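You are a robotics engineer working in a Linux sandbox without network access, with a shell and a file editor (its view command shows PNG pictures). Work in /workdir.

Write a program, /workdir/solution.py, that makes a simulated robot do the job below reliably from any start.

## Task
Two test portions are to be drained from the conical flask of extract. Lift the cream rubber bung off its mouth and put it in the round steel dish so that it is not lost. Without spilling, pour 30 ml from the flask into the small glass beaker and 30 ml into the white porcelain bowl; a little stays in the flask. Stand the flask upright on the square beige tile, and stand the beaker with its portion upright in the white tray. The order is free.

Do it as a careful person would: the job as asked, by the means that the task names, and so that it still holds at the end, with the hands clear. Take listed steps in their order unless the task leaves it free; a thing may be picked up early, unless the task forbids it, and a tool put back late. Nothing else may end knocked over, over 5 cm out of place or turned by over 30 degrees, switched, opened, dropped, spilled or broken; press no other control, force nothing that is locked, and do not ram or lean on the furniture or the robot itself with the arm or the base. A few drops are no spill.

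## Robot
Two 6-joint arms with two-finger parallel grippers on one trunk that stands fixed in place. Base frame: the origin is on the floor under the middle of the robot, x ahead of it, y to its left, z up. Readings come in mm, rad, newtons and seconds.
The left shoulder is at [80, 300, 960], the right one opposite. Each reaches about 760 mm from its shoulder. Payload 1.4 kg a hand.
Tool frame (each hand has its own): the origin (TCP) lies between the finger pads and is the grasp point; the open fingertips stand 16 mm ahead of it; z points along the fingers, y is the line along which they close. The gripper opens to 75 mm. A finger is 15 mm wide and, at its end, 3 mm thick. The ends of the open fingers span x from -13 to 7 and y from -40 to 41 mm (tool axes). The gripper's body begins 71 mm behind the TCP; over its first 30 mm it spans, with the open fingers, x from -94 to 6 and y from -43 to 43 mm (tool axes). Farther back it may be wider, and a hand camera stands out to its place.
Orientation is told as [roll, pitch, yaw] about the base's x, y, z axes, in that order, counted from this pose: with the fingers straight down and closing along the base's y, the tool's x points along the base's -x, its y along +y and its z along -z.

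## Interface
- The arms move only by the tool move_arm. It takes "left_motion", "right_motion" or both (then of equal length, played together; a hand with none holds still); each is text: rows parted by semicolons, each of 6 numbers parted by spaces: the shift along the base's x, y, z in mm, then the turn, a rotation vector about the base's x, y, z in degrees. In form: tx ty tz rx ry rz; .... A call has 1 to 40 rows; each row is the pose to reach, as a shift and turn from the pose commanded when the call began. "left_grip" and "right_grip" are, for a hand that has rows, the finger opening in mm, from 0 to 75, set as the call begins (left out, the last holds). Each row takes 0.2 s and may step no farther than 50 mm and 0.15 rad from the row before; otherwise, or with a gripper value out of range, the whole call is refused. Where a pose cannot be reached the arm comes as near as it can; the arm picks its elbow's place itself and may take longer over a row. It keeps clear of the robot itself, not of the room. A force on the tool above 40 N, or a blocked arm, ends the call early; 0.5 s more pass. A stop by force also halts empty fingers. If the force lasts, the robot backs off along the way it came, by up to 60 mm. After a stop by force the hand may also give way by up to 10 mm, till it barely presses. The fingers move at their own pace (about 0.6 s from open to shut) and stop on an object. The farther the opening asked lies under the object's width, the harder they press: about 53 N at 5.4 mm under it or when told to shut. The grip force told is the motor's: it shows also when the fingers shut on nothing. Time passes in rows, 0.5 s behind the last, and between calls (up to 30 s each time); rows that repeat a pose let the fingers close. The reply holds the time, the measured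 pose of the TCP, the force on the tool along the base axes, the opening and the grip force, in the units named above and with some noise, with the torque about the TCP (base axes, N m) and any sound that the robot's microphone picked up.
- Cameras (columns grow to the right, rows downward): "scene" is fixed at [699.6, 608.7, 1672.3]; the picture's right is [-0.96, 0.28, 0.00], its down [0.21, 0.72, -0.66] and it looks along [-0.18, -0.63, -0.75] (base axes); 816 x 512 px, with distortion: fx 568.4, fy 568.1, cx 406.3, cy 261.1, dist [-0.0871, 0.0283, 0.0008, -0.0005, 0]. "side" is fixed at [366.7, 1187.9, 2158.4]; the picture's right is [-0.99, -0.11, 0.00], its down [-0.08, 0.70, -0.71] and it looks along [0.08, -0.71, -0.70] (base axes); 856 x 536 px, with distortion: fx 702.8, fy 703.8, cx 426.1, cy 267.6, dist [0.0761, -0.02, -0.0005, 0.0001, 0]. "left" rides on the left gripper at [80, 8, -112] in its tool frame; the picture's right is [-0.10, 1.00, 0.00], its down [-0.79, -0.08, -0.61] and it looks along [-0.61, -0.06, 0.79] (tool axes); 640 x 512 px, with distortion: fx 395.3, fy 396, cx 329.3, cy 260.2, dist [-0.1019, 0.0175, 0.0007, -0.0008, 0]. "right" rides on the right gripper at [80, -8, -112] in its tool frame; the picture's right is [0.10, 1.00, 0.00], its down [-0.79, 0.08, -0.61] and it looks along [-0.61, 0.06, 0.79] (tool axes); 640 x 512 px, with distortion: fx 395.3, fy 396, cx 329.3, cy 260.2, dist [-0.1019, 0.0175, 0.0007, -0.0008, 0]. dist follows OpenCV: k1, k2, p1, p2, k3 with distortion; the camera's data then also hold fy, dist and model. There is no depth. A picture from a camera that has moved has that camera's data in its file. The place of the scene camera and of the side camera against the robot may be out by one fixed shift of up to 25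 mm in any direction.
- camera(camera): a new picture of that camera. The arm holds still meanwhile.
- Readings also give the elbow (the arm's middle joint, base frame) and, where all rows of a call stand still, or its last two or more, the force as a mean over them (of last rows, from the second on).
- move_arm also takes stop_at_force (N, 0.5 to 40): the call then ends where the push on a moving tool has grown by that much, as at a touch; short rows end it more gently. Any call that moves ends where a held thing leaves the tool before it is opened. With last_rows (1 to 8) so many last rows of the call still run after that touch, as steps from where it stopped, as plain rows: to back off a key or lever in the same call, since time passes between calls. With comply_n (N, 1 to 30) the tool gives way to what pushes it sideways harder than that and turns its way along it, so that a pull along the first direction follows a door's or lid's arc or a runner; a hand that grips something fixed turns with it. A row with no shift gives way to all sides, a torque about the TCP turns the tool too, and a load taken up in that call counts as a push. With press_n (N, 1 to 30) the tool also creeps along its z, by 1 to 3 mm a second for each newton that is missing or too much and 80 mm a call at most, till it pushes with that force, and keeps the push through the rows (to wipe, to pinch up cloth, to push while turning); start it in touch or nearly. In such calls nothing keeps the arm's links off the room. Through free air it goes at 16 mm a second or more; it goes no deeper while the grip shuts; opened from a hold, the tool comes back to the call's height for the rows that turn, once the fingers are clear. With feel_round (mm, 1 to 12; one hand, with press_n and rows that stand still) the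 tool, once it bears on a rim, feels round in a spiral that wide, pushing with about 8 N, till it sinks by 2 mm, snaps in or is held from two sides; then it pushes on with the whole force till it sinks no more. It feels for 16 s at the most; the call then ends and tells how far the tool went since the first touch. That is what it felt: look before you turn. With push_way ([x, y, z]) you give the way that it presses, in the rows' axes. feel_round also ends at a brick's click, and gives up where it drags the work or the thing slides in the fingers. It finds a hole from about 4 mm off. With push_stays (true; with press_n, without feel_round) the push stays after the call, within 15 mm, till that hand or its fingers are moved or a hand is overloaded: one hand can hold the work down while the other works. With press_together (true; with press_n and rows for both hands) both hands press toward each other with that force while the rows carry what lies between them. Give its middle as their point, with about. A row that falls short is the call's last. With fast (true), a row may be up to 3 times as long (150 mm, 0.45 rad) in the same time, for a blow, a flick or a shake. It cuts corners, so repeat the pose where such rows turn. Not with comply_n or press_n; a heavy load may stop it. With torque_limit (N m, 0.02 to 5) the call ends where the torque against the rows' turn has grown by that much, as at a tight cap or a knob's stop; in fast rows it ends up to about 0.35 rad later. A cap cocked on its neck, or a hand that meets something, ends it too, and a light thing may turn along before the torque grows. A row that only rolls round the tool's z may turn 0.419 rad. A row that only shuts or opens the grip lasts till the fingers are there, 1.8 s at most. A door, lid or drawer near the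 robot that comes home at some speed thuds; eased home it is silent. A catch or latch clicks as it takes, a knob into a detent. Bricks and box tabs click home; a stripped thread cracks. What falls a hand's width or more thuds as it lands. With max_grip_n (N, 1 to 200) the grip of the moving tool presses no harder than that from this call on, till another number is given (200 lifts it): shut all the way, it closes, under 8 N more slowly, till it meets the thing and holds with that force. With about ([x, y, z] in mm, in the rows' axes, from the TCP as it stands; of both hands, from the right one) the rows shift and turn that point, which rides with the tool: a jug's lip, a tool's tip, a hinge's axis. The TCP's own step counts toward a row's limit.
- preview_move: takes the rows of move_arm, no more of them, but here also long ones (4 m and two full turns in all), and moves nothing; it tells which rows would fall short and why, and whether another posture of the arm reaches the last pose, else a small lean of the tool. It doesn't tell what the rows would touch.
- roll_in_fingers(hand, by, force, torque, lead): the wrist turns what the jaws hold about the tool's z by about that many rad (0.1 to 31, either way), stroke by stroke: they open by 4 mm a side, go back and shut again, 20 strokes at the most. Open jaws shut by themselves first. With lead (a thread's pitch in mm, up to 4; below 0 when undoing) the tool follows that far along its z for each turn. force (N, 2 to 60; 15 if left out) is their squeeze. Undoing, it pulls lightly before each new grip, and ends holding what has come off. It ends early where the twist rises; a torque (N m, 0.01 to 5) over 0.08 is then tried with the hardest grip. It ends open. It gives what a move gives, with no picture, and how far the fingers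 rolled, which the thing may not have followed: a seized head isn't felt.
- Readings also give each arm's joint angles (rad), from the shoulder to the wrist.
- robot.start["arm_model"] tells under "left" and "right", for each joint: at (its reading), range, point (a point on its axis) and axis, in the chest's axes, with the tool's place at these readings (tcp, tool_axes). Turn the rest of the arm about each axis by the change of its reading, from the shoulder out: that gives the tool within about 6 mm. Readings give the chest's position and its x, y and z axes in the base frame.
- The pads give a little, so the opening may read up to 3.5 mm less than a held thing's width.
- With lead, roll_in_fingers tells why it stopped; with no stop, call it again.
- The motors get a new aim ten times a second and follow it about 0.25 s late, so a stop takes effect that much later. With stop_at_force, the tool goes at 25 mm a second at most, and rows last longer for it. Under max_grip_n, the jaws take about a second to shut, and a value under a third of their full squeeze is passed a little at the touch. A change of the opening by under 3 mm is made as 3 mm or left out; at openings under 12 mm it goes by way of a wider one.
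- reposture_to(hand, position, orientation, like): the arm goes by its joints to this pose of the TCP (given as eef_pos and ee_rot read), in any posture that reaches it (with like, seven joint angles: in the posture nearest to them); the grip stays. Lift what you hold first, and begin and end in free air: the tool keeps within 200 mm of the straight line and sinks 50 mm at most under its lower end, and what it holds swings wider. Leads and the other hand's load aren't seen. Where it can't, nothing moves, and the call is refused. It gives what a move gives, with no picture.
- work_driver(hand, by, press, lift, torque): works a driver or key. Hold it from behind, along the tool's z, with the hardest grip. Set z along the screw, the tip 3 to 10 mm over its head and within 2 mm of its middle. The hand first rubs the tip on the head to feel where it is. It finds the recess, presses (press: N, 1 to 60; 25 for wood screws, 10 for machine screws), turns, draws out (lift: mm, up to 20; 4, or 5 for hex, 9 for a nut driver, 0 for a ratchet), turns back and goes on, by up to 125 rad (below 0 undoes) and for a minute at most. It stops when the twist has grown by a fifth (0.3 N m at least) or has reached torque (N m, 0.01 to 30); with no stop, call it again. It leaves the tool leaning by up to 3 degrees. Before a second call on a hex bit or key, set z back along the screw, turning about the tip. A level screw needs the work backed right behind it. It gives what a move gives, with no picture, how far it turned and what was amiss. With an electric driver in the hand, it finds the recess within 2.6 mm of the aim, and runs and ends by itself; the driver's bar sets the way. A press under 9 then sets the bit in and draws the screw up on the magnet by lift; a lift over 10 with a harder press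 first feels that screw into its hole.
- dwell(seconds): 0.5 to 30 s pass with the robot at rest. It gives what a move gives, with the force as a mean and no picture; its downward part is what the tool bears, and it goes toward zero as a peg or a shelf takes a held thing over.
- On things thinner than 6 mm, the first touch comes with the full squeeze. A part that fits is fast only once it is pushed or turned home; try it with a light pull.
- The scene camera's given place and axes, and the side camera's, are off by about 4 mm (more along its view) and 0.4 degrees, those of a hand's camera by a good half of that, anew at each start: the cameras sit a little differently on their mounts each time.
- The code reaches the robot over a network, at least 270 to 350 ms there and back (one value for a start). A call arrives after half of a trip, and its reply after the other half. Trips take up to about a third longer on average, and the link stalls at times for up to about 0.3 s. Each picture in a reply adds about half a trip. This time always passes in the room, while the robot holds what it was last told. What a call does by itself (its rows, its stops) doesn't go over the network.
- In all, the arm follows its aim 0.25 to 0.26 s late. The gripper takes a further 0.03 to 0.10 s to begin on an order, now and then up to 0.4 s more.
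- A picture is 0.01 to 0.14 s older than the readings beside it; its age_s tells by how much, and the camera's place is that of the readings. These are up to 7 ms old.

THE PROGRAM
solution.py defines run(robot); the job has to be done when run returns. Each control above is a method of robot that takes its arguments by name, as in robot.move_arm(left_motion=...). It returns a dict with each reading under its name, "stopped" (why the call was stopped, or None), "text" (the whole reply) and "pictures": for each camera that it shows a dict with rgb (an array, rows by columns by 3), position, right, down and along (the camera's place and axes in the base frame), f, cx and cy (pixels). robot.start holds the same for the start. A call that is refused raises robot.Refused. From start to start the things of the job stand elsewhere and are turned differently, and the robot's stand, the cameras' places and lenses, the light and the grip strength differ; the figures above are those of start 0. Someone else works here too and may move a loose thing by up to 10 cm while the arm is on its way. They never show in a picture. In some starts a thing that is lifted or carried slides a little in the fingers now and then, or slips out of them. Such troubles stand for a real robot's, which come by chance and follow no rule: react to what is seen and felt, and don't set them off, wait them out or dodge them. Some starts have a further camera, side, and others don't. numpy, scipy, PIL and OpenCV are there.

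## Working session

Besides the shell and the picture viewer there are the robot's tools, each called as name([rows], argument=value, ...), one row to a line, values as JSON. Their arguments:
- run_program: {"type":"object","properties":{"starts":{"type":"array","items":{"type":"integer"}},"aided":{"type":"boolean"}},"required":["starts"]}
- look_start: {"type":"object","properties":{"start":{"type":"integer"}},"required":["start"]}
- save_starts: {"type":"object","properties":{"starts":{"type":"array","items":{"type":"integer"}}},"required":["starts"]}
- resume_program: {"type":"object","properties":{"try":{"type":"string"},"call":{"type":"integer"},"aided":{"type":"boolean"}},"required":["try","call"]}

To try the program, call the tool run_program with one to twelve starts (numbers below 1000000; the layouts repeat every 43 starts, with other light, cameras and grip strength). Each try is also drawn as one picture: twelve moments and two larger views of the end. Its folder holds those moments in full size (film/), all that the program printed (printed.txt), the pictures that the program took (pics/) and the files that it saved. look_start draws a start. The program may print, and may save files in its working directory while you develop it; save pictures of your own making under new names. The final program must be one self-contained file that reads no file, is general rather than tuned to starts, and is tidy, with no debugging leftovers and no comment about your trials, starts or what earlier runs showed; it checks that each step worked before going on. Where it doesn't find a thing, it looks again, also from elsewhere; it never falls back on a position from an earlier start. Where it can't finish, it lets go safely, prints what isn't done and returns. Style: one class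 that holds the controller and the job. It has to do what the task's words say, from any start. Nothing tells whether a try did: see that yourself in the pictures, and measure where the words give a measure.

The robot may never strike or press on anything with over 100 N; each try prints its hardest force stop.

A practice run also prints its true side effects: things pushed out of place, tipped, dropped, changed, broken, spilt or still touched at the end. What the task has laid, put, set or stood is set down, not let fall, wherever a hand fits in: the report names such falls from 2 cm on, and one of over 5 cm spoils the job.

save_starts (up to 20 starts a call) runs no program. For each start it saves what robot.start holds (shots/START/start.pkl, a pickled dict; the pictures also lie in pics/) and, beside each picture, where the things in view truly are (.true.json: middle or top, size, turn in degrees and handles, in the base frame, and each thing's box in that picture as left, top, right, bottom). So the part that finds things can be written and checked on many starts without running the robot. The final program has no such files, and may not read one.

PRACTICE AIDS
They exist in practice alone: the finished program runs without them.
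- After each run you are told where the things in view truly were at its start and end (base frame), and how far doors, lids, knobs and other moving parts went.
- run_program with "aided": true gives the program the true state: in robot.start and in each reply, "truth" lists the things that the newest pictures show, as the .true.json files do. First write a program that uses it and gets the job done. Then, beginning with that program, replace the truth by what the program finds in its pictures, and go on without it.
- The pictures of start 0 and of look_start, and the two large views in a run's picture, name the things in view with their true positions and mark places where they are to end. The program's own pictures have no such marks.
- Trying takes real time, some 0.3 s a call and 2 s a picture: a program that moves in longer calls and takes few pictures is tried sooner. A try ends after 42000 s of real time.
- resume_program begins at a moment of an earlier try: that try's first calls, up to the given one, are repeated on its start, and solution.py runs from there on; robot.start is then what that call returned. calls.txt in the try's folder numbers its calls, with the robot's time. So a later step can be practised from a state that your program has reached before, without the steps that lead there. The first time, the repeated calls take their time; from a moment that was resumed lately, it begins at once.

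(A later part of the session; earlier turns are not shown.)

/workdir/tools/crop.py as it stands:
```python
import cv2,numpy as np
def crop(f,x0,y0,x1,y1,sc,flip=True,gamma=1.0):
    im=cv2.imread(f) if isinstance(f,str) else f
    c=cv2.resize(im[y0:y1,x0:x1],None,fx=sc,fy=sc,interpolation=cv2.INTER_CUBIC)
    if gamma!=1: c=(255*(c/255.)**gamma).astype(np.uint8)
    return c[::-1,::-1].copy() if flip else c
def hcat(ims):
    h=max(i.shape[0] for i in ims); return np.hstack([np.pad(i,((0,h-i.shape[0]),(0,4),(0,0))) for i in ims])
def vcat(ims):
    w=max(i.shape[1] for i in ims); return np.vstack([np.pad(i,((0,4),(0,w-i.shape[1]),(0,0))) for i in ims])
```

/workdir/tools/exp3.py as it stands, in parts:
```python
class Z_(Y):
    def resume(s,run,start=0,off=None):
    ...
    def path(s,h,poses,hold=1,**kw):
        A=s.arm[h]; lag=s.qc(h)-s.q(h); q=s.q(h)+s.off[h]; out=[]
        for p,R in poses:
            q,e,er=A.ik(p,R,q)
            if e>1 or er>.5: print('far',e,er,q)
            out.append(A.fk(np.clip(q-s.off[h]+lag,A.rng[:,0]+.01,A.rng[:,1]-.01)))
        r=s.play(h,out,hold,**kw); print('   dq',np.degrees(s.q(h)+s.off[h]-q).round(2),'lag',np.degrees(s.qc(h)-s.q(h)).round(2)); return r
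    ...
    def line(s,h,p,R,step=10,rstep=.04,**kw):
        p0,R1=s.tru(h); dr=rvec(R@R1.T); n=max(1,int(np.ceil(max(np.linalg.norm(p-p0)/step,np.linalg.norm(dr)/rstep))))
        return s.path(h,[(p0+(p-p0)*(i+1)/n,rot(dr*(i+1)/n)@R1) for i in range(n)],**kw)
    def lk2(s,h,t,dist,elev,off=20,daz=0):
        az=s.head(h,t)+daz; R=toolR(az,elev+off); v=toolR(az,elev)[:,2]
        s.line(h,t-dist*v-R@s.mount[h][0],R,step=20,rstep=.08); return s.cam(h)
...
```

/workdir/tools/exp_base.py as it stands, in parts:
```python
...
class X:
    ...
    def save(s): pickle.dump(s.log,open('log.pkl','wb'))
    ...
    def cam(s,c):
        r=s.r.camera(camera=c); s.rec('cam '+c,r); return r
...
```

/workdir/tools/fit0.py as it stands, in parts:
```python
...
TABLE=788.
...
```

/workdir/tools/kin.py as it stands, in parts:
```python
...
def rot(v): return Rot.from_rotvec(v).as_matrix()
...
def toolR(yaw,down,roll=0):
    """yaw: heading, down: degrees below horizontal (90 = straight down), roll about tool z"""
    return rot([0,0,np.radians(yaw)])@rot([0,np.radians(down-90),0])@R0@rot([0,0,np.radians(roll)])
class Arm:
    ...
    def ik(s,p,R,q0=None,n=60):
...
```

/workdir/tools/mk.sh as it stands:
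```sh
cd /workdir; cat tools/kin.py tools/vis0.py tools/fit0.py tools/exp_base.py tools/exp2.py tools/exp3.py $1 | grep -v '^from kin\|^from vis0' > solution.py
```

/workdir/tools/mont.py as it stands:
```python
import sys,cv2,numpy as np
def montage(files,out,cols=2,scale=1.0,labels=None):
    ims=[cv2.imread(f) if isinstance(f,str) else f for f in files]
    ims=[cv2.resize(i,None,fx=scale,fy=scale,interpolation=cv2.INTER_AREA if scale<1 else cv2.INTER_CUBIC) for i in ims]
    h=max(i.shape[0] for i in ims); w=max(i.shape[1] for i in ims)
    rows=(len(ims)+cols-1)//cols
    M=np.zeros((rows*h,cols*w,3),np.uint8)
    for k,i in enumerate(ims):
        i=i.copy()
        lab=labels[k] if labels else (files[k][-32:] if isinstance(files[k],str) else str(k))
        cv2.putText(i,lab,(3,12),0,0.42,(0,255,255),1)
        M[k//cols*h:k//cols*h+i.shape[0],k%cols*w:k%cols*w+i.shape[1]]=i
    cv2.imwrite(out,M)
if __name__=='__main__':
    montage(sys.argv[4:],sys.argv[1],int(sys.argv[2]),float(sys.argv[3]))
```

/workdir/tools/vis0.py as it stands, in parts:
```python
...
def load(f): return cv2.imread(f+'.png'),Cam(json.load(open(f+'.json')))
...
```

resume_program(try="runs/005_start0", call=46, aided=true)

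```text
start 0: the program ran to its end; ended at 130 s after 40 calls; force stops 0; side effects: flask tipped; spilled 14 ml or g; flask is still touched; something was spilt; picture: runs/006_start0/film.png
truly, at the start (base frame, mm): rubber bung middle [719.0, -63.0, 939.0], turned -20.0 degrees; steel weighing dish middle [492.0, -269.0, 805.0], turned 89.0 degrees; conical flask middle [720.0, -63.0, 857.0], turned -20.0 degrees; small beaker middle [580.0, 75.0, 824.0], turned -83.0 degrees; evaporating dish middle [509.0, -52.0, 805.0], turned -70.0 degrees; cooling tile middle [693.0, -253.0, 794.0], turned -158.0 degrees; enamel tray middle [714.0, 233.0, 799.0], turned -174.0 degrees; moisture analyser power switch middle [676.0, 390.0, 833.0], turned to -0.0 degrees (shut 0.0, open 24.0); moisture analyser stop key middle [697.0, 395.0, 865.0], slid to -0.0 (shut 0.0, open 3.0); moisture analyser start key middle [720.0, 395.0, 865.0], slid to -0.0 (shut 0.0, open 3.0); weighing left drawer middle [625.0, 327.0, 576.0], slid to 0.0 (shut 0.0, open 360.0)
truly, at the end (base frame, mm): rubber bung middle [480.0, -271.0, 812.0], turned -39.0 degrees; steel weighing dish middle [491.0, -268.0, 805.0], turned 90.0 degrees; conical flask middle [631.0, 18.0, 902.0], turned 53.0 degrees; small beaker middle [580.0, 75.0, 824.0], turned -83.0 degrees; evaporating dish middle [509.0, -52.0, 805.0], turned -70.0 degrees; cooling tile middle [693.0, -253.0, 794.0], turned -158.0 degrees; enamel tray middle [714.0, 233.0, 799.0], turned -174.0 degrees; weighing right drawer middle [625.0, -68.0, 576.0], slid to 0.0 (shut 0.0, open 360.0); moisture analyser power switch middle [676.0, 390.0, 833.0], turned to -0.0 degrees (shut 0.0, open 24.0); moisture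 analyser stop key middle [697.0, 395.0, 865.0], slid to -0.0 (shut 0.0, open 3.0); moisture analyser start key middle [720.0, 395.0, 865.0], slid to -0.0 (shut 0.0, open 3.0); field soil clod middle [1001.0, 150.0, 797.0], turned 0.0 degrees; weighing left drawer middle [625.0, 327.0, 576.0], slid to 0.0 (shut 0.0, open 360.0)
truly, parts that move: moisture analyser power switch turns from 0 (shut) to 24 (open) degrees: -0 at the start, -0 to -0 on the way, -0 at the end; moisture analyser stop key slides from 0 (shut) to 3 (open) mm: -0 at the start, -0 to -0 on the way, -0 at the end; moisture analyser start key slides from 0 (shut) to 3 (open) mm: -0 at the start, -0 to -0 on the way, -0 at the end; weighing left drawer slides from 0 (shut) to 360 (open) mm: 0 at the start, 0 to 0 on the way, 0 at the end; weighing right drawer slides from 0 (shut) to 360 (open) mm: 0 at the start, 0 to 0 on the way, 0 at the end
], 73)]
go right t 102.3 cmd [607.   50.7 916.3] err [ -2.3  -3.6 -21.5] [-1.06  4.08  0.04] q [0.646, 0.976, 0.0, 1.676, -1.031, 1.621, -1.253] F [-4.0, -2.7, 0.1] w 36.3 53.1 None []
   dq [-0.07  0.23  0.24 -0.16 -0.15 -0.04] lag [ 0.21 -0.26 -0.89 -2.82  0.39 -1.54]
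76
[('conical flask', [632.0, 14.0, 879.0], 77)]
go right t 106.2 cmd [606.8  51.6 921.4] err [ -2.   -4.2 -23.8] [-1.18  4.46  0.17] q [0.646, 0.983, 0.0, 1.676, -1.051, 1.621, -1.3] F [-3.2, -2.9, 0.0] w 36.3 53.2 None []
   dq [-0.19 -0.    0.22  0.26 -0.27  0.2 ] lag [ 0.4  -0.25 -1.11 -3.09  0.65 -1.74]
79
[('conical flask', [632.0, 14.0, 884.0], 80)]
go right t 110.0 cmd [605.7  53.2 925.7] err [ -1.5  -3.7 -22.3] [-1.06  4.35  0.17] q [0.653, 0.991, 0.0, 1.672, -1.082, 1.632, -1.353] F [-2.4, -2.6, 0.7] w 36.3 52.6 None []
   dq [ 0.09 -0.22  0.02  0.05  0.25  0.1 ] lag [ 0.31 -0.04 -1.13 -3.13  0.4  -1.84]
82
[('conical flask', [632.0, 17.0, 892.0], 83)]
go right t 113.6 cmd [605.3  53.  924.7] err [ -1.7  -3.6 -22. ] [-1.12  4.27  0.08] q [0.654, 1.002, 0.0, 1.67, -1.101, 1.632, -1.391] F [-2.9, -3.0, 0.7] w 36.3 52.9 None []
   dq [ 0.07 -0.06 -0.04 -0.01  0.18 -0.13] lag [ 0.24  0.02 -1.08 -3.13  0.22 -1.71]
84
[('conical flask', [632.0, 17.0, 893.0], 85)]
go right t 117.2 cmd [604.9  52.8 924.6] err [ -1.1  -3.1 -22.2] [-1.27  4.31  0.04] q [0.654, 1.012, 0.0, 1.667, -1.115, 1.632, -1.424] F [-3.0, -3.2, 0.9] w 36.3 52.5 None []
   dq [-0.    0.03 -0.15  0.22  0.11 -0.06] lag [ 0.24 -0.02 -0.94 -3.35  0.12 -1.65]
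86
[('conical flask', [632.0, 17.0, 894.0], 87)]
go right t 120.6 cmd [603.7  52.9 925.8] err [ -0.9  -2.5 -21.5] [-1.13  4.12  0.03] q [0.656, 1.023, 0.0, 1.667, -1.143, 1.632, -1.456] F [-2.2, -3.0, 0.9] w 36.3 52.8 None []
   dq [ 0.04  0.17 -0.05 -0.36  0.04  0.06] lag [ 0.2  -0.19 -0.88 -2.99  0.08 -1.7 ]
88
[('conical flask', [631.0, 18.0, 897.0], 89)]
go right t 124.2 cmd [603.3  52.8 926.7] err [ -0.6  -2.8 -21.9] [-1.19  4.38  0.02] q [0.656, 1.026, 0.0, 1.667, -1.148, 1.632, -1.491] F [-3.1, -2.3, 0.7] w 36.3 52.1 None []
   dq [-0.03 -0.17  0.06  0.37 -0.03  0.01] lag [ 0.22 -0.02 -0.94 -3.35  0.11 -1.71]
90
[('conical flask', [631.0, 18.0, 898.0], 91)]
go right t 127.6 cmd [602.4  53.  927.7] err [ -0.1  -3.  -21.2] [-1.3   4.05  0.04] q [0.656, 1.04, 0.0, 1.662, -1.176, 1.632, -1.531] F [-3.0, -3.4, 1.2] w 36.3 52.9 None []
   dq [-0.09  0.11 -0.09 -0.23 -0.09 -0.33] lag [ 0.32 -0.13 -0.86 -3.12  0.2  -1.39]
92
[('conical flask', [631.0, 18.0, 902.0], 93)]
```

```bash
cd /workdir; ls runs/006_start0/pics/*.png | xargs -n1 basename | tr '\n' ' '; cd tools; python3 - <<'E'
from crop import *
from mont import montage
import glob
R=sorted(glob.glob('../runs/006_start0/pics/*right.png'))[-10:]; L=sorted(glob.glob('../runs/006_start0/pics/*left.png'))[-10:]
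th=(66,72,76,79,82,84,86,88,90,92)
montage([cv2.rotate(cv2.imread(R[i]),cv2.ROTATE_90_CLOCKWISE) for i in (3,6,9)],'../view/m1.png',3,1.1,labels=['79','86','92'])
montage([crop(L[i],170,0,490,230,1.5) for i in (2,3,4,5,6,7,8,9)],'../view/m2.png',4,1,labels=[str(t) for t in th[2:]])
E
```

```text
058_left.png 061_left.png 063_right.png 066_right.png 067_left.png 068_scene.png 070_right.png 071_left.png 074_right.png 075_left.png 078_right.png 079_left.png 081_right.png 082_left.png 085_right.png 086_left.png 088_right.png 089_left.png 092_right.png 093_left.png 095_right.png 096_left.png 099_right.png 100_left.png 102_right.png 103_left.png 104_scene.png 105_side.png 
```

View /workdir/view/m1.png

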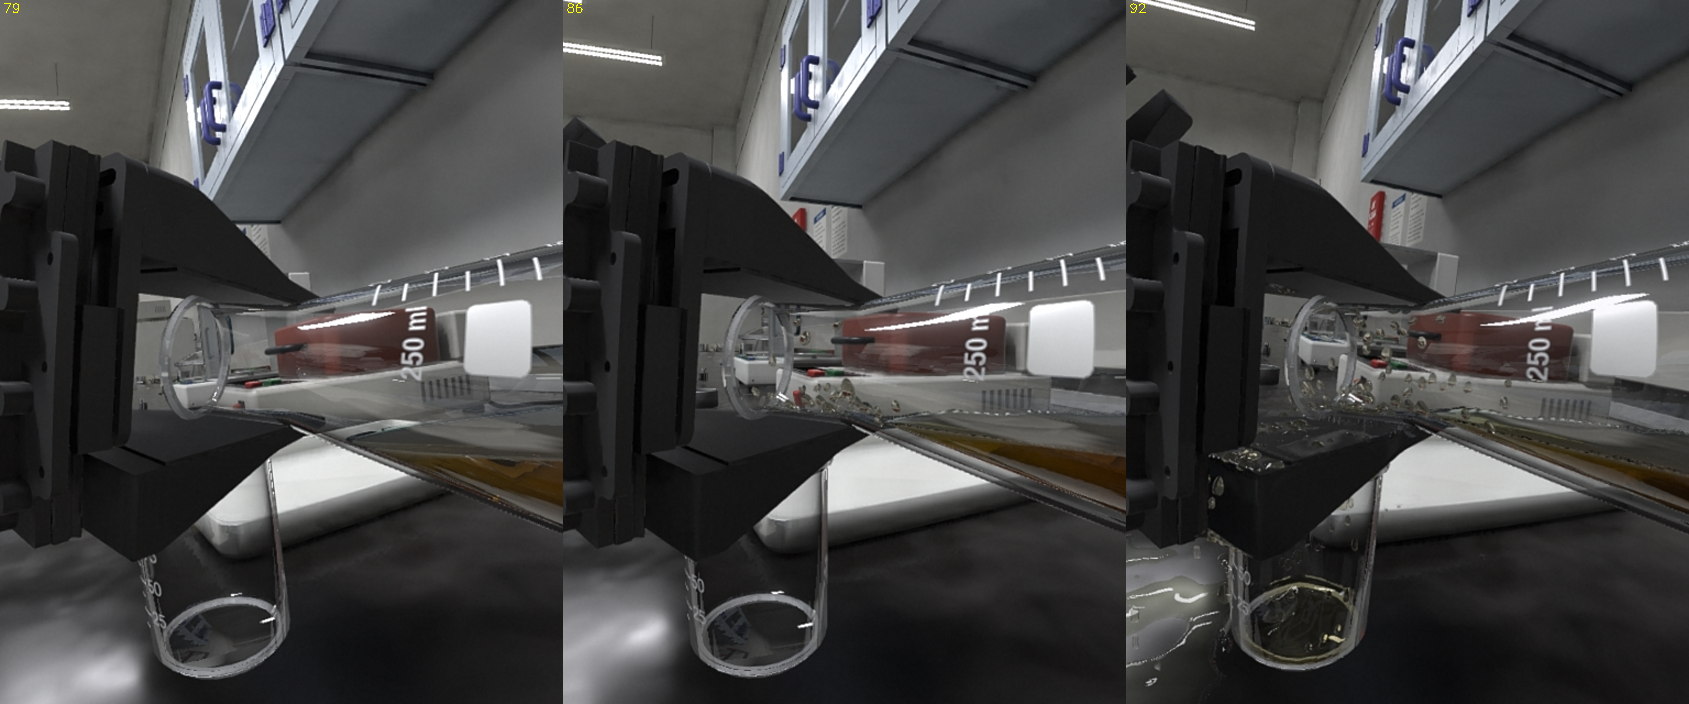

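View /workdir/view/m2.png

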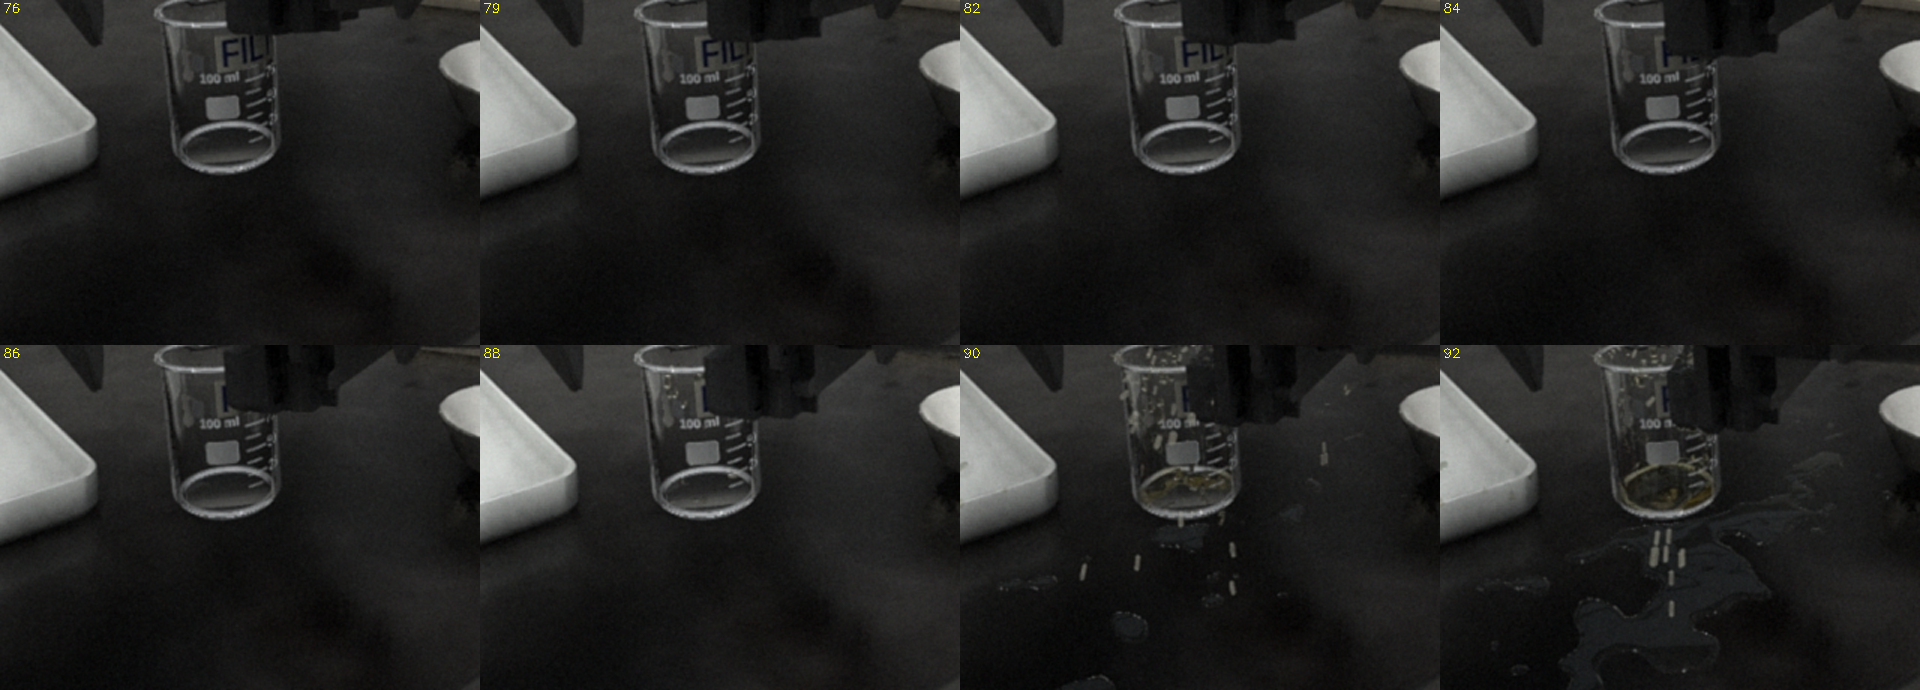

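```bash
cd /workdir/tools; python3 - <<'E'
from crop import *
from mont import montage
import glob
R=sorted(glob.glob('../runs/006_start0/pics/*right.png'))[-10:]
th=(66,72,76,79,82,84,86,88,90,92)
ims=[crop(cv2.rotate(cv2.imread(R[i]),cv2.ROTATE_90_CLOCKWISE),60,240,512,520,2,False,.7) for i in (5,7,8)]
ims.append(crop('../runs/006_start0/pics/105_side.png',310,230,490,342,5,False,.7))
montage(ims,'../view/m1.png',2,1,labels=['84','88','90','side'])
E
```

```text
(no output)
```

View /workdir/view/m1.png

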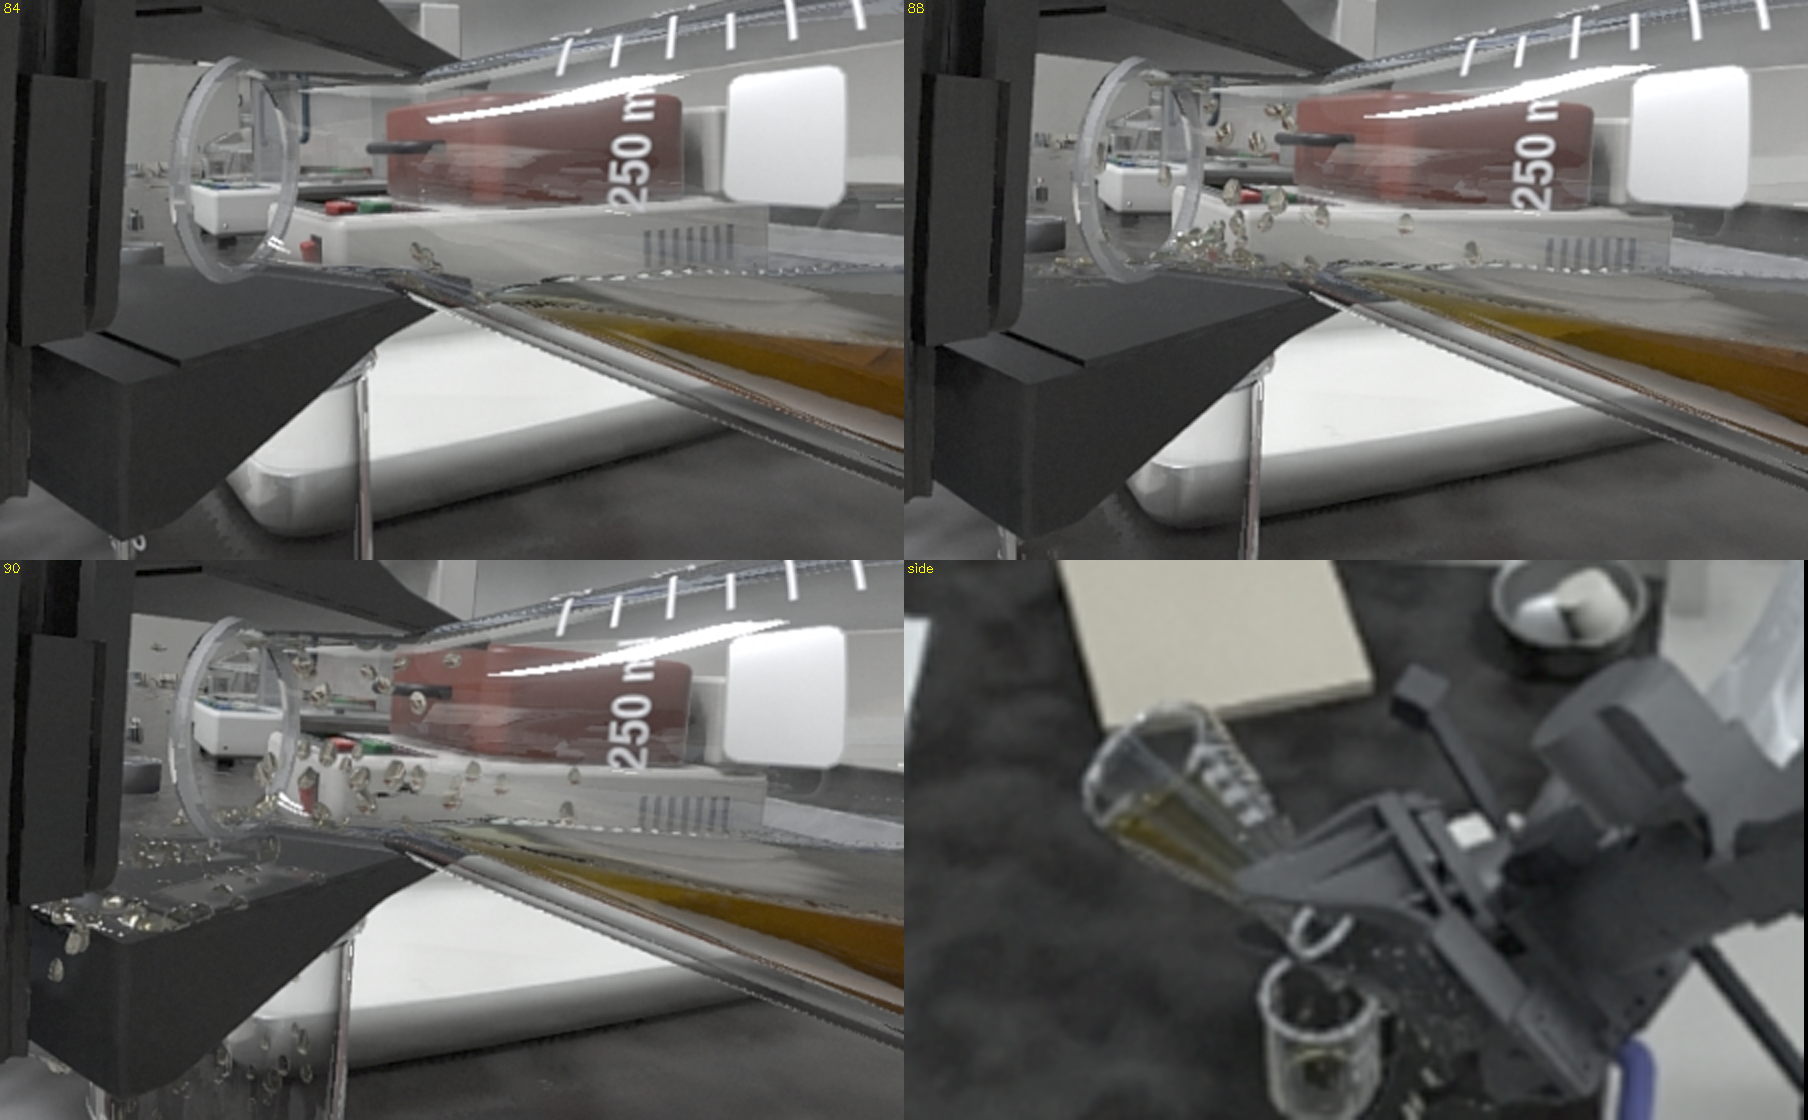

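```bash
cd /workdir; cat >> tools/exp3.py <<'E'
def pour2(lip,psi,gam,d,th,mouth=26):
    Rf=rot([0,0,np.radians(psi)])@rot([0,np.radians(th),0])
    return lip-Rf@np.array([17,0,mouth]),Rf@toolR(gam,d)
E
cd tools; python3 - <<'E'
from fit0 import *
np.set_printoptions(suppress=True,linewidth=200)
def pour2(lip,psi,gam,d,th,mouth=26):
    Rf=rot([0,0,np.radians(psi)])@rot([0,np.radians(th),0])
    return lip-Rf@np.array([17,0,mouth]),Rf@toolR(gam,d)
st=pickle.load(open('../shots/0/start.pkl','rb'))
A=Arm(st,'right')
for gam in (-60,-45,-30):
  for psi in (90,105,120,135,150,165):
    o=[]
    for th in (85,103):
        q,e,er=A.ik(*pour2(np.array([580,75,875.]),psi,gam,18,th),np.array([.6,.9,1.2,0,1.57,-1.5]),100); o+=[np.degrees(q-[0,0,0,0,np.pi/2,0]).round().astype(int),round(e,1)]
    print(gam,psi,*o)
E
```

```text
-60 90 [ 48  85  14  48  52 -49] 31.3 [ 49  91  14  48  62 -64] 70.5
-60 105 [ 46  63  56  13  41 -65] 0.0 [ 48  69  48  13  53 -79] 0.0
-60 120 [ 44  55  73  -3  27 -78] 0.0 [ 46  59  72 -10  39 -93] 0.0
-60 135 [ 40  51  82 -11  11 -88] 0.0 [  43   53   84  -22   22 -103] 0.0
-60 150 [ 36  49  84 -13  -5 -98] 0.0 [  39   50   90  -28    5 -111] 0.0
-60 165 [  32   50   82   -9  -21 -108] 0.0 [  34   50   91  -27  -13 -118] 0.9
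-45 90 [ 46  87  14  68  40 -48] 108.4 [ 48  93  14  75  52 -59] 152.8
-45 105 [ 45  80  14  54  33 -62] 17.1 [ 48  86  14  56  47 -72] 61.8
-45 120 [ 43  61  50  28  23 -76] 0.0 [ 46  65  47  26  39 -87] 0.0
-45 135 [ 40  55  63  18  11 -90] 0.0 [  44   55   68    7   26 -101] 0.0
-45 150 [  37   52   67   14   -2 -103] 0.0 [  41   51   78   -2   12 -113] 0.0
-45 165 [  34   53   65   17  -15 -116] 0.0 [  37   49   82   -5   -4 -118] 4.9
-30 90 [ 44  89  14  88  29 -50] 189.4 [ 47  95  14  88  42 -57] 212.7
-30 105 [ 43  85  14  75  25 -64] 131.0 [ 46  90  14  82  41 -71] 164.2
-30 120 [ 42  81  14  66  19 -78] 72.6 [ 46  85  14  66  36 -84] 83.5
-30 135 [ 40  77  14  60  11 -92] 16.5 [ 44  70  32  45  29 -98] 0.0
-30 150 [  38   67   32   49    2 -107] 0.0 [  42   58   56   27   18 -113] 0.0
-30 165 [  35   66   35   49   -7 -118] 2.6 [  39   53   66   19    7 -118] 6.9
```

```bash
cd /workdir; cat > /tmp/e1.py <<'E'
def run(robot):
    x=Z_(robot); x.resume('005_start0'); h='right'
    F,B,W,S=[np.r_[x.X[k][:2],TABLE] for k in ('flask','beaker','bowl','dish')]; Z=np.array([0,0,1.])
    x.lk2('left',B+45*Z,250,25,off=22,daz=0)
    gam=-45; psi=135; m=np.array([np.cos(np.radians(psi)),np.sin(np.radians(psi)),0])
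    P=lambda t,z: pour2(B+z*Z-8*m,36-gam+(psi+gam-36)*min(t/80,1),gam,18,t)
    x.line(h,*P(0,225))
    x.path(h,[P(t,225-t*1.65) for t in range(2,77,2)]); x.cam(h); x.cam('left')
    for th in (80,84,86,88,89,90,91,92,93,94):
        x.line(h,*P(th,90 if th<85 else 85),step=4,rstep=.01,hold=10); print(th); r=x.cam(h); r=x.cam('left')
        print([(t['name'],t['centre'],t.get('tilt')) for t in r['truth'] if 'flask' in t['name']])
    x.cam('scene');x.cam('side')
    x.line(h,*P(78,95),step=4,rstep=.03,hold=10); x.cam(h); x.cam('left')
    x.save()
E
sh tools/mk.sh /tmp/e1.py
```

```text
(no output)
```

resume_program(try="runs/005_start0", call=46, aided=true)

```text
start 0: the program ran to its end; ended at 154 s after 51 calls; force stops 0; side effects: flask tipped; flask is still touched; picture: runs/007_start0/film.png
truly, at the start (base frame, mm): rubber bung middle [719.0, -63.0, 939.0], turned -20.0 degrees; steel weighing dish middle [492.0, -269.0, 805.0], turned 89.0 degrees; conical flask middle [720.0, -63.0, 857.0], turned -20.0 degrees; small beaker middle [580.0, 75.0, 824.0], turned -83.0 degrees; evaporating dish middle [509.0, -52.0, 805.0], turned -70.0 degrees; cooling tile middle [693.0, -253.0, 794.0], turned -158.0 degrees; enamel tray middle [714.0, 233.0, 799.0], turned -174.0 degrees; moisture analyser power switch middle [676.0, 390.0, 833.0], turned to -0.0 degrees (shut 0.0, open 24.0); moisture analyser stop key middle [697.0, 395.0, 865.0], slid to -0.0 (shut 0.0, open 3.0); moisture analyser start key middle [720.0, 395.0, 865.0], slid to -0.0 (shut 0.0, open 3.0); weighing left drawer middle [625.0, 327.0, 576.0], slid to 0.0 (shut 0.0, open 360.0)
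truly, at the end (base frame, mm): rubber bung middle [480.0, -271.0, 812.0], turned -39.0 degrees; steel weighing dish middle [491.0, -268.0, 805.0], turned 90.0 degrees; conical flask middle [600.0, -29.0, 944.0], turned 33.0 degrees; small beaker middle [580.0, 75.0, 824.0], turned -83.0 degrees; evaporating dish middle [509.0, -52.0, 805.0], turned -70.0 degrees; cooling tile middle [693.0, -253.0, 794.0], turned -158.0 degrees; enamel tray middle [714.0, 233.0, 799.0], turned -174.0 degrees; moisture analyser power switch middle [676.0, 390.0, 833.0], turned to -0.0 degrees (shut 0.0, open 24.0); moisture analyser stop key middle [697.0, 395.0, 865.0], slid to -0.0 (shut 0.0, open 3.0); weighing right drawer middle [625.0, -68.0, 576.0], slid to 0.0 (shut 0.0, open 360.0); moisture analyser start key middle [720.0, 395.0, 865.0], slid to -0.0 (shut 0.0, open 3.0); weighing left drawer middle [625.0, 327.0, 576.0], slid to 0.0 (shut 0.0, open 360.0)
truly, parts that move: moisture analyser power switch turns from 0 (shut) to 24 (open) degrees: -0 at the start, -0 to -0 on the way, -0 at the end; moisture analyser stop key slides from 0 (shut) to 3 (open) mm: -0 at the start, -0 to -0 on the way, -0 at the end; moisture analyser start key slides from 0 (shut) to 3 (open) mm: -0 at the start, -0 to -0 on the way, -0 at the end; weighing left drawer slides from 0 (shut) to 360 (open) mm: 0 at the start, 0 to 0 on the way, 0 at the end; weighing right drawer slides from 0 (shut) to 360 (open) mm: 0 at the start, 0 to 0 on the way, 0 at the end
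5.89  19.42 -11.6   -0.57  16.15] lag [ 25.64  45.    37.19 -43.58  62.91 -44.21]
91
[('conical flask', [600.0, -29.0, 944.0], 80)]
go right t 136.6 cmd [ 327.2 -117.9  603.6] err [251.6 129.4 342.2] [103.29  13.41 -13.57] q [0.672, 0.661, 0.0, 1.494, 0.009, 1.805, -1.279] F [2.7, -5.4, 4.5] w 36.3 52.7 None [('right hand out of reach, approached as far as the arm can', 'row 2 (row 2: the arm would meet the other arm; short by 4.0 mm and 0.0 rad)')]
go right t 139.0 cmd [ 327.2 -117.9  603.6] err [251.6 129.4 342.2] [103.29  13.41 -13.57] q [0.672, 0.663, 0.0, 1.494, 0.009, 1.805, -1.279] F [4.5, -5.3, 4.9] w 36.3 52.5 None []
   dq [ -2.02 -15.79  19.1  -11.03  -1.42  16.74] lag [ 27.66  60.8   18.1  -32.59  64.32 -44.18]
92
[('conical flask', [600.0, -29.0, 944.0], 80)]
go right t 141.4 cmd [ 313.4 -123.5  535.5] err [265.4 135.  410.3] [110.65  14.02 -16.95] q [0.672, 0.663, 0.0, 1.494, 0.009, 1.805, -1.279] F [4.2, -4.0, 4.0] w 36.3 53.0 None [('right hand out of reach, approached as far as the arm can', 'row 2 (row 2: the arm would meet the other arm; short by 4.0 mm and 0.0 rad)')]
go right t 144.0 cmd [ 313.4 -123.5  535.5] err [265.4 135.  410.3] [110.65  14.02 -16.95] q [0.672, 0.663, 0.0, 1.494, 0.009, 1.805, -1.279] F [3.5, -5.5, 4.3] w 36.3 52.7 None []
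   dq [ -2.23 -15.82  18.79 -10.46  -2.26  17.34] lag [ 29.88  76.62  -0.67 -22.21  66.58 -44.2 ]
93
[('conical flask', [600.0, -29.0, 944.0], 80)]
go right t 146.5 cmd [327.2 -48.4 538. ] err [251.6  59.9 407.8] [106.97  19.77 -12.91] q [0.672, 0.663, 0.0, 1.494, 0.009, 1.805, -1.281] F [4.9, -5.6, 4.5] w 36.3 52.6 None [('right hand out of reach, approached as far as the arm can', 'row 3 (row 3: the arm would meet the other arm; short by 5.0 mm and 0.017 rad)')]
go right t 149.4 cmd [327.2 -48.4 538. ] err [251.6  59.9 407.8] [106.97  19.77 -12.91] q [0.672, 0.663, 0.0, 1.494, 0.009, 1.805, -1.281] F [4.4, -5.6, 4.8] w 36.3 53.0 None []
   dq [ -2.45 -15.84  18.48  -9.86  -3.1   17.84] lag [ 32.33  79.44 -19.1  -12.54  69.68 -44.17]
94
[('conical flask', [600.0, -29.0, 944.0], 80)]
go right t 152.4 cmd [371.3  53.5 555.5] err [207.5 -42.  390.3] [ 97.46  16.15 -18.13] q [0.672, 0.663, 0.0, 1.494, 0.009, 1.805, -1.281] F [3.8, -5.2, 4.8] w 36.3 52.5 None [('right hand out of reach, approached as far as the arm can', 'row 1 (row 1: the arm would meet the other arm; short by 5.0 mm and 0.017 rad)')]
   dq [  0.96 -15.87  25.43 -20.2    9.62   7.77] lag [ 31.37  79.44 -44.52   7.64  60.06 -44.04]
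```

```bash
cd /workdir/tools; python3 - <<'E'
from crop import *
from mont import montage
import glob
R=sorted(glob.glob('../runs/007_start0/pics/*right.png'))[-11:]; L=sorted(glob.glob('../runs/007_start0/pics/*left.png'))[-11:]
th=(80,84,86,88,89,90,91,92,93,94,78)
montage([cv2.rotate(cv2.imread(R[i]),cv2.ROTATE_90_CLOCKWISE) for i in (3,6,9)],'../view/m1.png',3,1.1,labels=['88','91','94'])
montage([crop(L[i],210,0,450,300,1.5,gamma=.75) for i in range(1,11)],'../view/m2.png',5,1,labels=[str(t) for t in th[1:]])
E
```

```text
(no output)
```

View /workdir/view/m1.png

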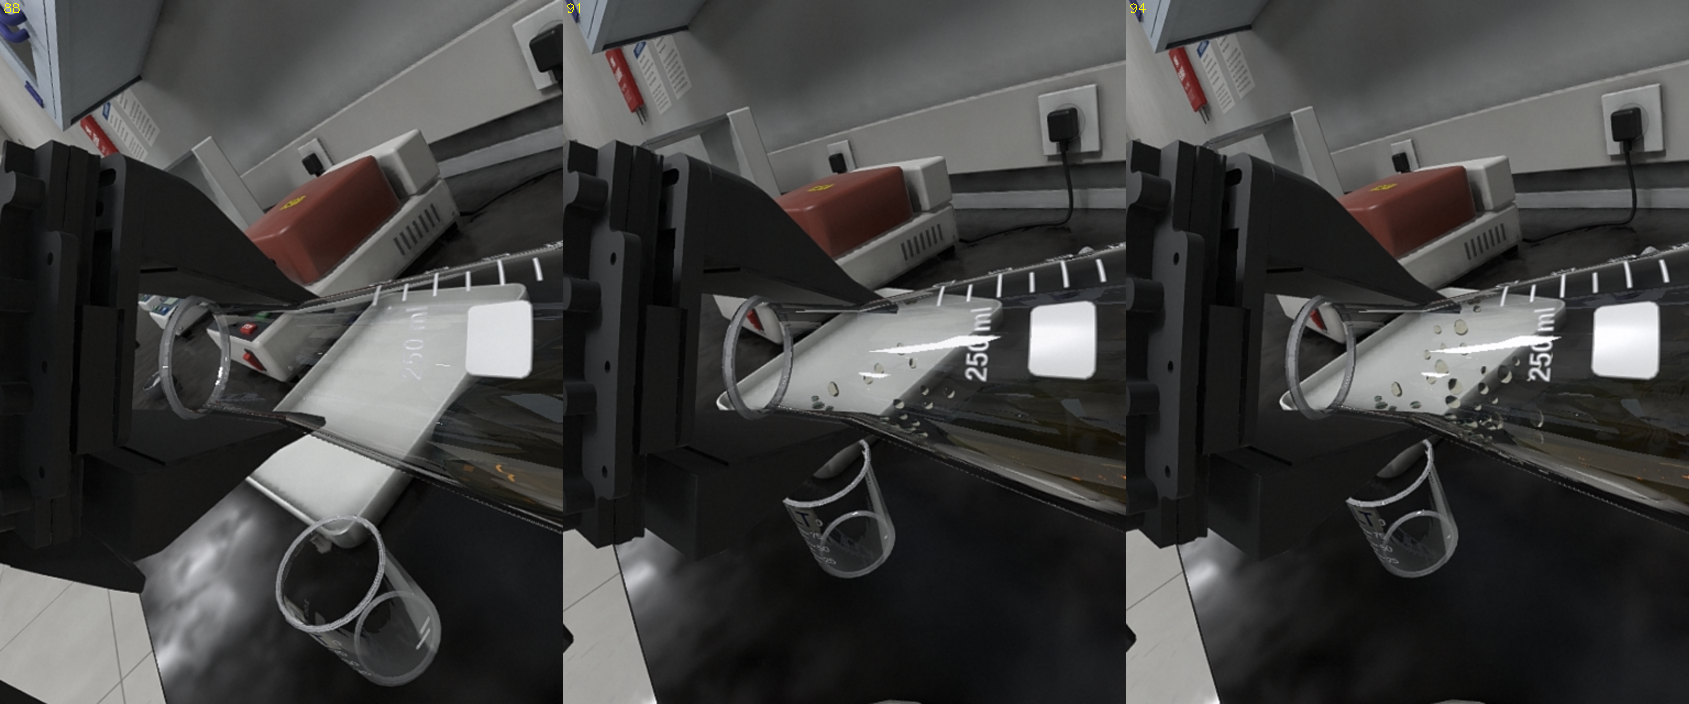

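View /workdir/view/m2.png

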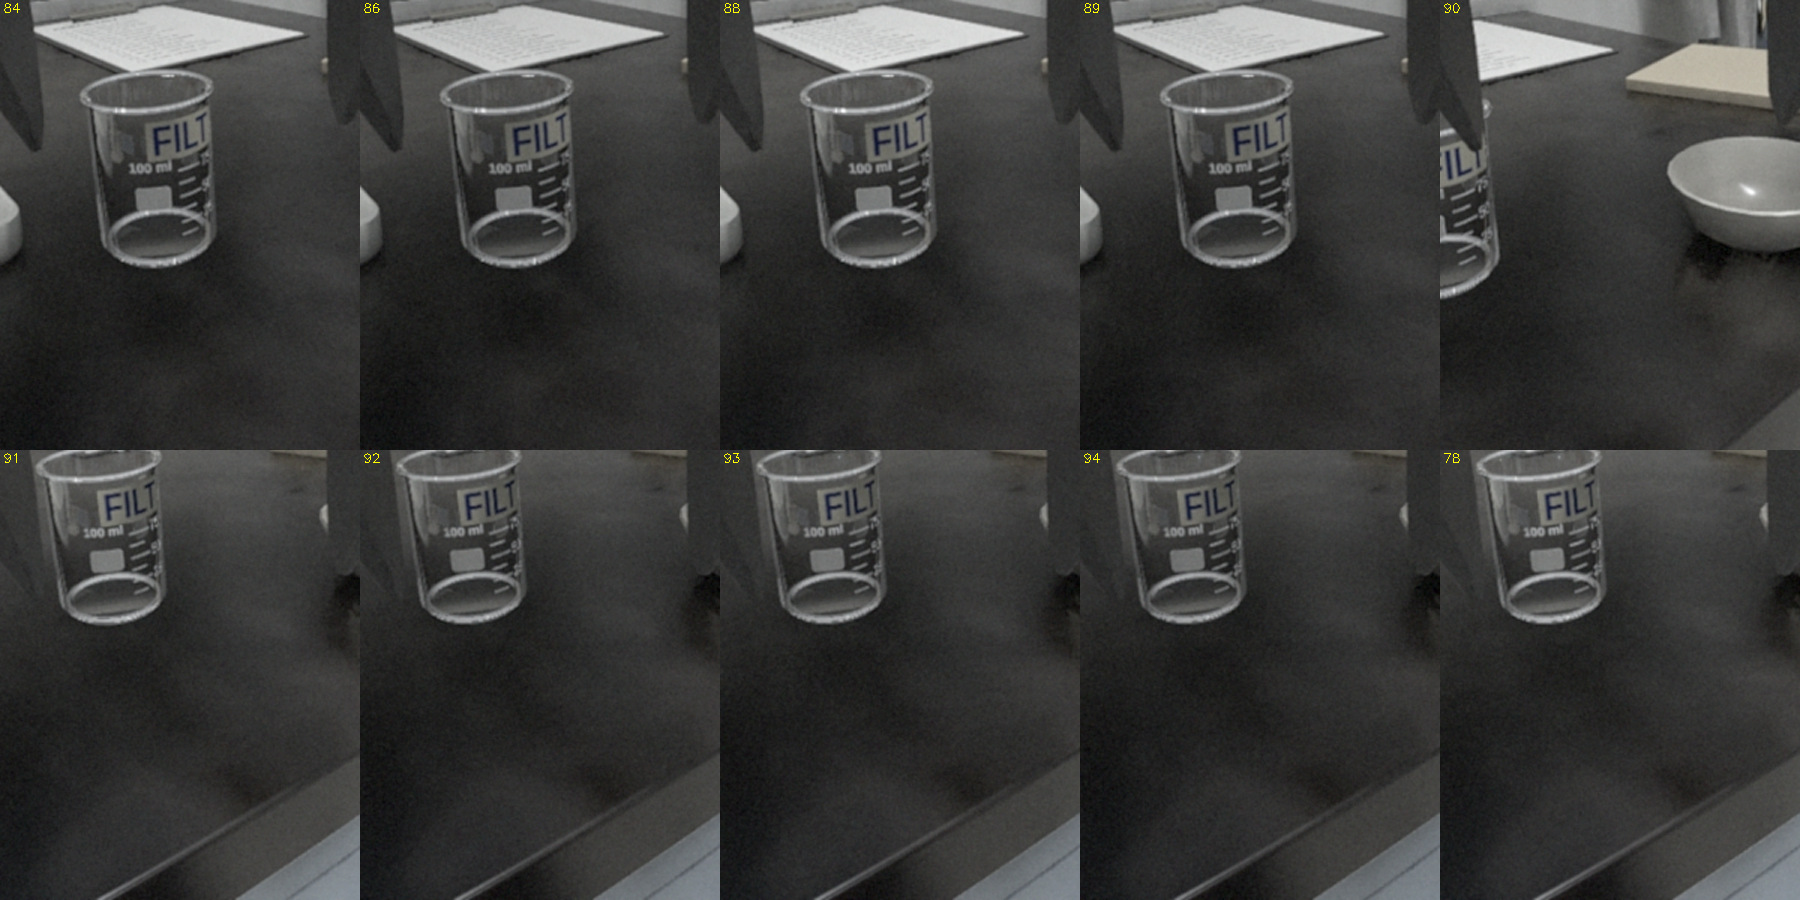

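```bash
cd /workdir; ls -ld --time-style=full-iso runs/*/ | cut -c30-; ls -l --time-style=full-iso runs/*/solution.py runs/007_start0/log.pkl runs/007_start0/film.png| cut -c25-; cut -c1-330 runs/007_start0/printed.txt | head -12; ls -l --time-style=full-iso runs/007_start0/pics/*.png | awk '{print $7,$9}' | cut -c1-8,35-| tr '\n' ' '
```

```text
 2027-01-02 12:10:30.348396250 +0000 runs/003_start0/
 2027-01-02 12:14:26.136407522 +0000 runs/004_start0/
 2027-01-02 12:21:23.436427472 +0000 runs/005_start0/
 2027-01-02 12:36:38.152471201 +0000 runs/006_start0/
 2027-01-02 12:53:34.292519779 +0000 runs/007_start0/
    4524 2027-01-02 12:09:49.024181563 +0000 runs/003_start0/solution.py
    6267 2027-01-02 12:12:49.439123362 +0000 runs/004_start0/solution.py
   17010 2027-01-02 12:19:11.984881749 +0000 runs/005_start0/solution.py
   18716 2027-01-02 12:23:09.073353898 +0000 runs/006_start0/solution.py
 1261207 1970-01-01 00:00:00.000000000 +0000 runs/007_start0/film.png
  171861 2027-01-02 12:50:34.644511191 +0000 runs/007_start0/log.pkl
   18919 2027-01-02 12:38:40.964740312 +0000 runs/007_start0/solution.py
go left t 75.3 cmd [492.3  94.9 916.9] err [ 0.3  1.4 -3.9] [ 0.45  0.71 -0.31] q [0.454, 0.335, 0.0, 1.859, 0.168, 1.62, 0.04] F [3.1, -0.9, -0.9] w 75.1 0.1 None []
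   dq [-0.03  1.59 -0.72  0.64 -0.1  -0.47] lag [ 0.2  -0.66  0.48 -0.59  0.33  0.51]
go right t 80.7 cmd [ 581.2   57.1 1029.5] err [ -1.9  -3.3 -31. ] [-2.25  4.03 -0.31] q [0.574, 0.597, 0.0, 1.496, -0.236, 1.501, 0.07] F [9.4, 5.2, -2.3] w 36.3 52.7 None []
   dq [-0.24 -0.25 -0.28  0.65  0.03  0.26] lag [ 0.2  -1.82 -0.23 -2.52 -0.11 -0.36]
go right t 88.4 cmd [610.8  57.4 932. ] err [ 3.5 -2.7 30.2] [13.18  7.43 -7.39] q [0.618, 0.909, 0.0, 0.876, 0.461, 1.527, -1.124] F [3.3, 1.0, 2.5] w 36.3 53.1 None [('right hand out of reach, approached as far as the arm can', 'row 34 (row 34: the arm would meet the other arm; short by 4.0 mm and 0.07 rad)')]
   dq [-1.91 -1.92 -8.28  3.76 -5.64 14.57] lag [  2.11   0.09   8.05  -6.28   5.53 -14.93]
go right t 90.6 cmd [592.7  51.4 867.5] err [21.6  3.3 94.7] [ 32.11  12.88 -18.26] q [0.618, 0.909, 0.0, 0.876, 0.461, 1.527, -1.124] F [4.7, 2.1, 2.7] w 36.3 52.6 None [('right hand out of reach, approached as far as the arm can', 'row 2 (row 2: the arm would meet the other arm; short by 3.0 mm and 0.017 rad)')]
go right t 93.3 cmd [592.7  51.4 867.5] err [21.6  3.3 94.7] [ 32.11  12.88 -18.26] q [0.618, 0.909, 0.0, 0.876, 0.461, 1.527, -1.124] F [4.2, 1.2, 3.0] w 36.3 52.9 None []
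   dq [ -2.35  -1.68 -11.76   7.82  -6.96  18.97] lag [  4.45   1.77  19.82 -14.1   12.49 -33.91]
80
[('conical flask', [635.0, 18.0, 946.0], 64)]
go right t 95.8 cmd [563.6  41.3 818.1] err [ 50.7  13.4 144.1] [ 52.09  18.23 -29.4 ] q [0.618, 0.909, 0.0, 0.876, 0.461, 1.527, -1.124] F [4.1, 1.0, 3.0] w 36.3 52.2 None [('right hand out of reach, approached as far as the arm can', 'row 3 (row 3: the arm would meet the other arm; short by 5.0 mm and 0.035 rad)')]
00:00:00/pics/059_left.png 00:00:00/pics/061_left.png 00:00:00/pics/066_right.png 00:00:00/pics/067_left.png 00:00:00/pics/070_right.png 00:00:00/pics/072_left.png 00:00:00/pics/075_right.png 00:00:00/pics/076_left.png 00:00:00/pics/080_right.png 00:00:00/pics/081_left.png 00:00:00/pics/084_right.png 00:00:00/pics/086_left.png 00:00:00/pics/089_right.png 00:00:00/pics/090_left.png 00:00:00/pics/094_right.png 00:00:00/pics/095_left.png 00:00:00/pics/100_right.png 00:00:00/pics/101_left.png 00:00:00/pics/104_right.png 00:00:00/pics/105_left.png 00:00:00/pics/109_right.png 00:00:00/pics/110_left.png 00:00:00/pics/114_right.png 00:00:00/pics/115_left.png 00:00:00/pics/116_scene.png 00:00:00/pics/117_side.png 00:00:00/pics/119_right.png 00:00:00/pics/120_left.png 
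```

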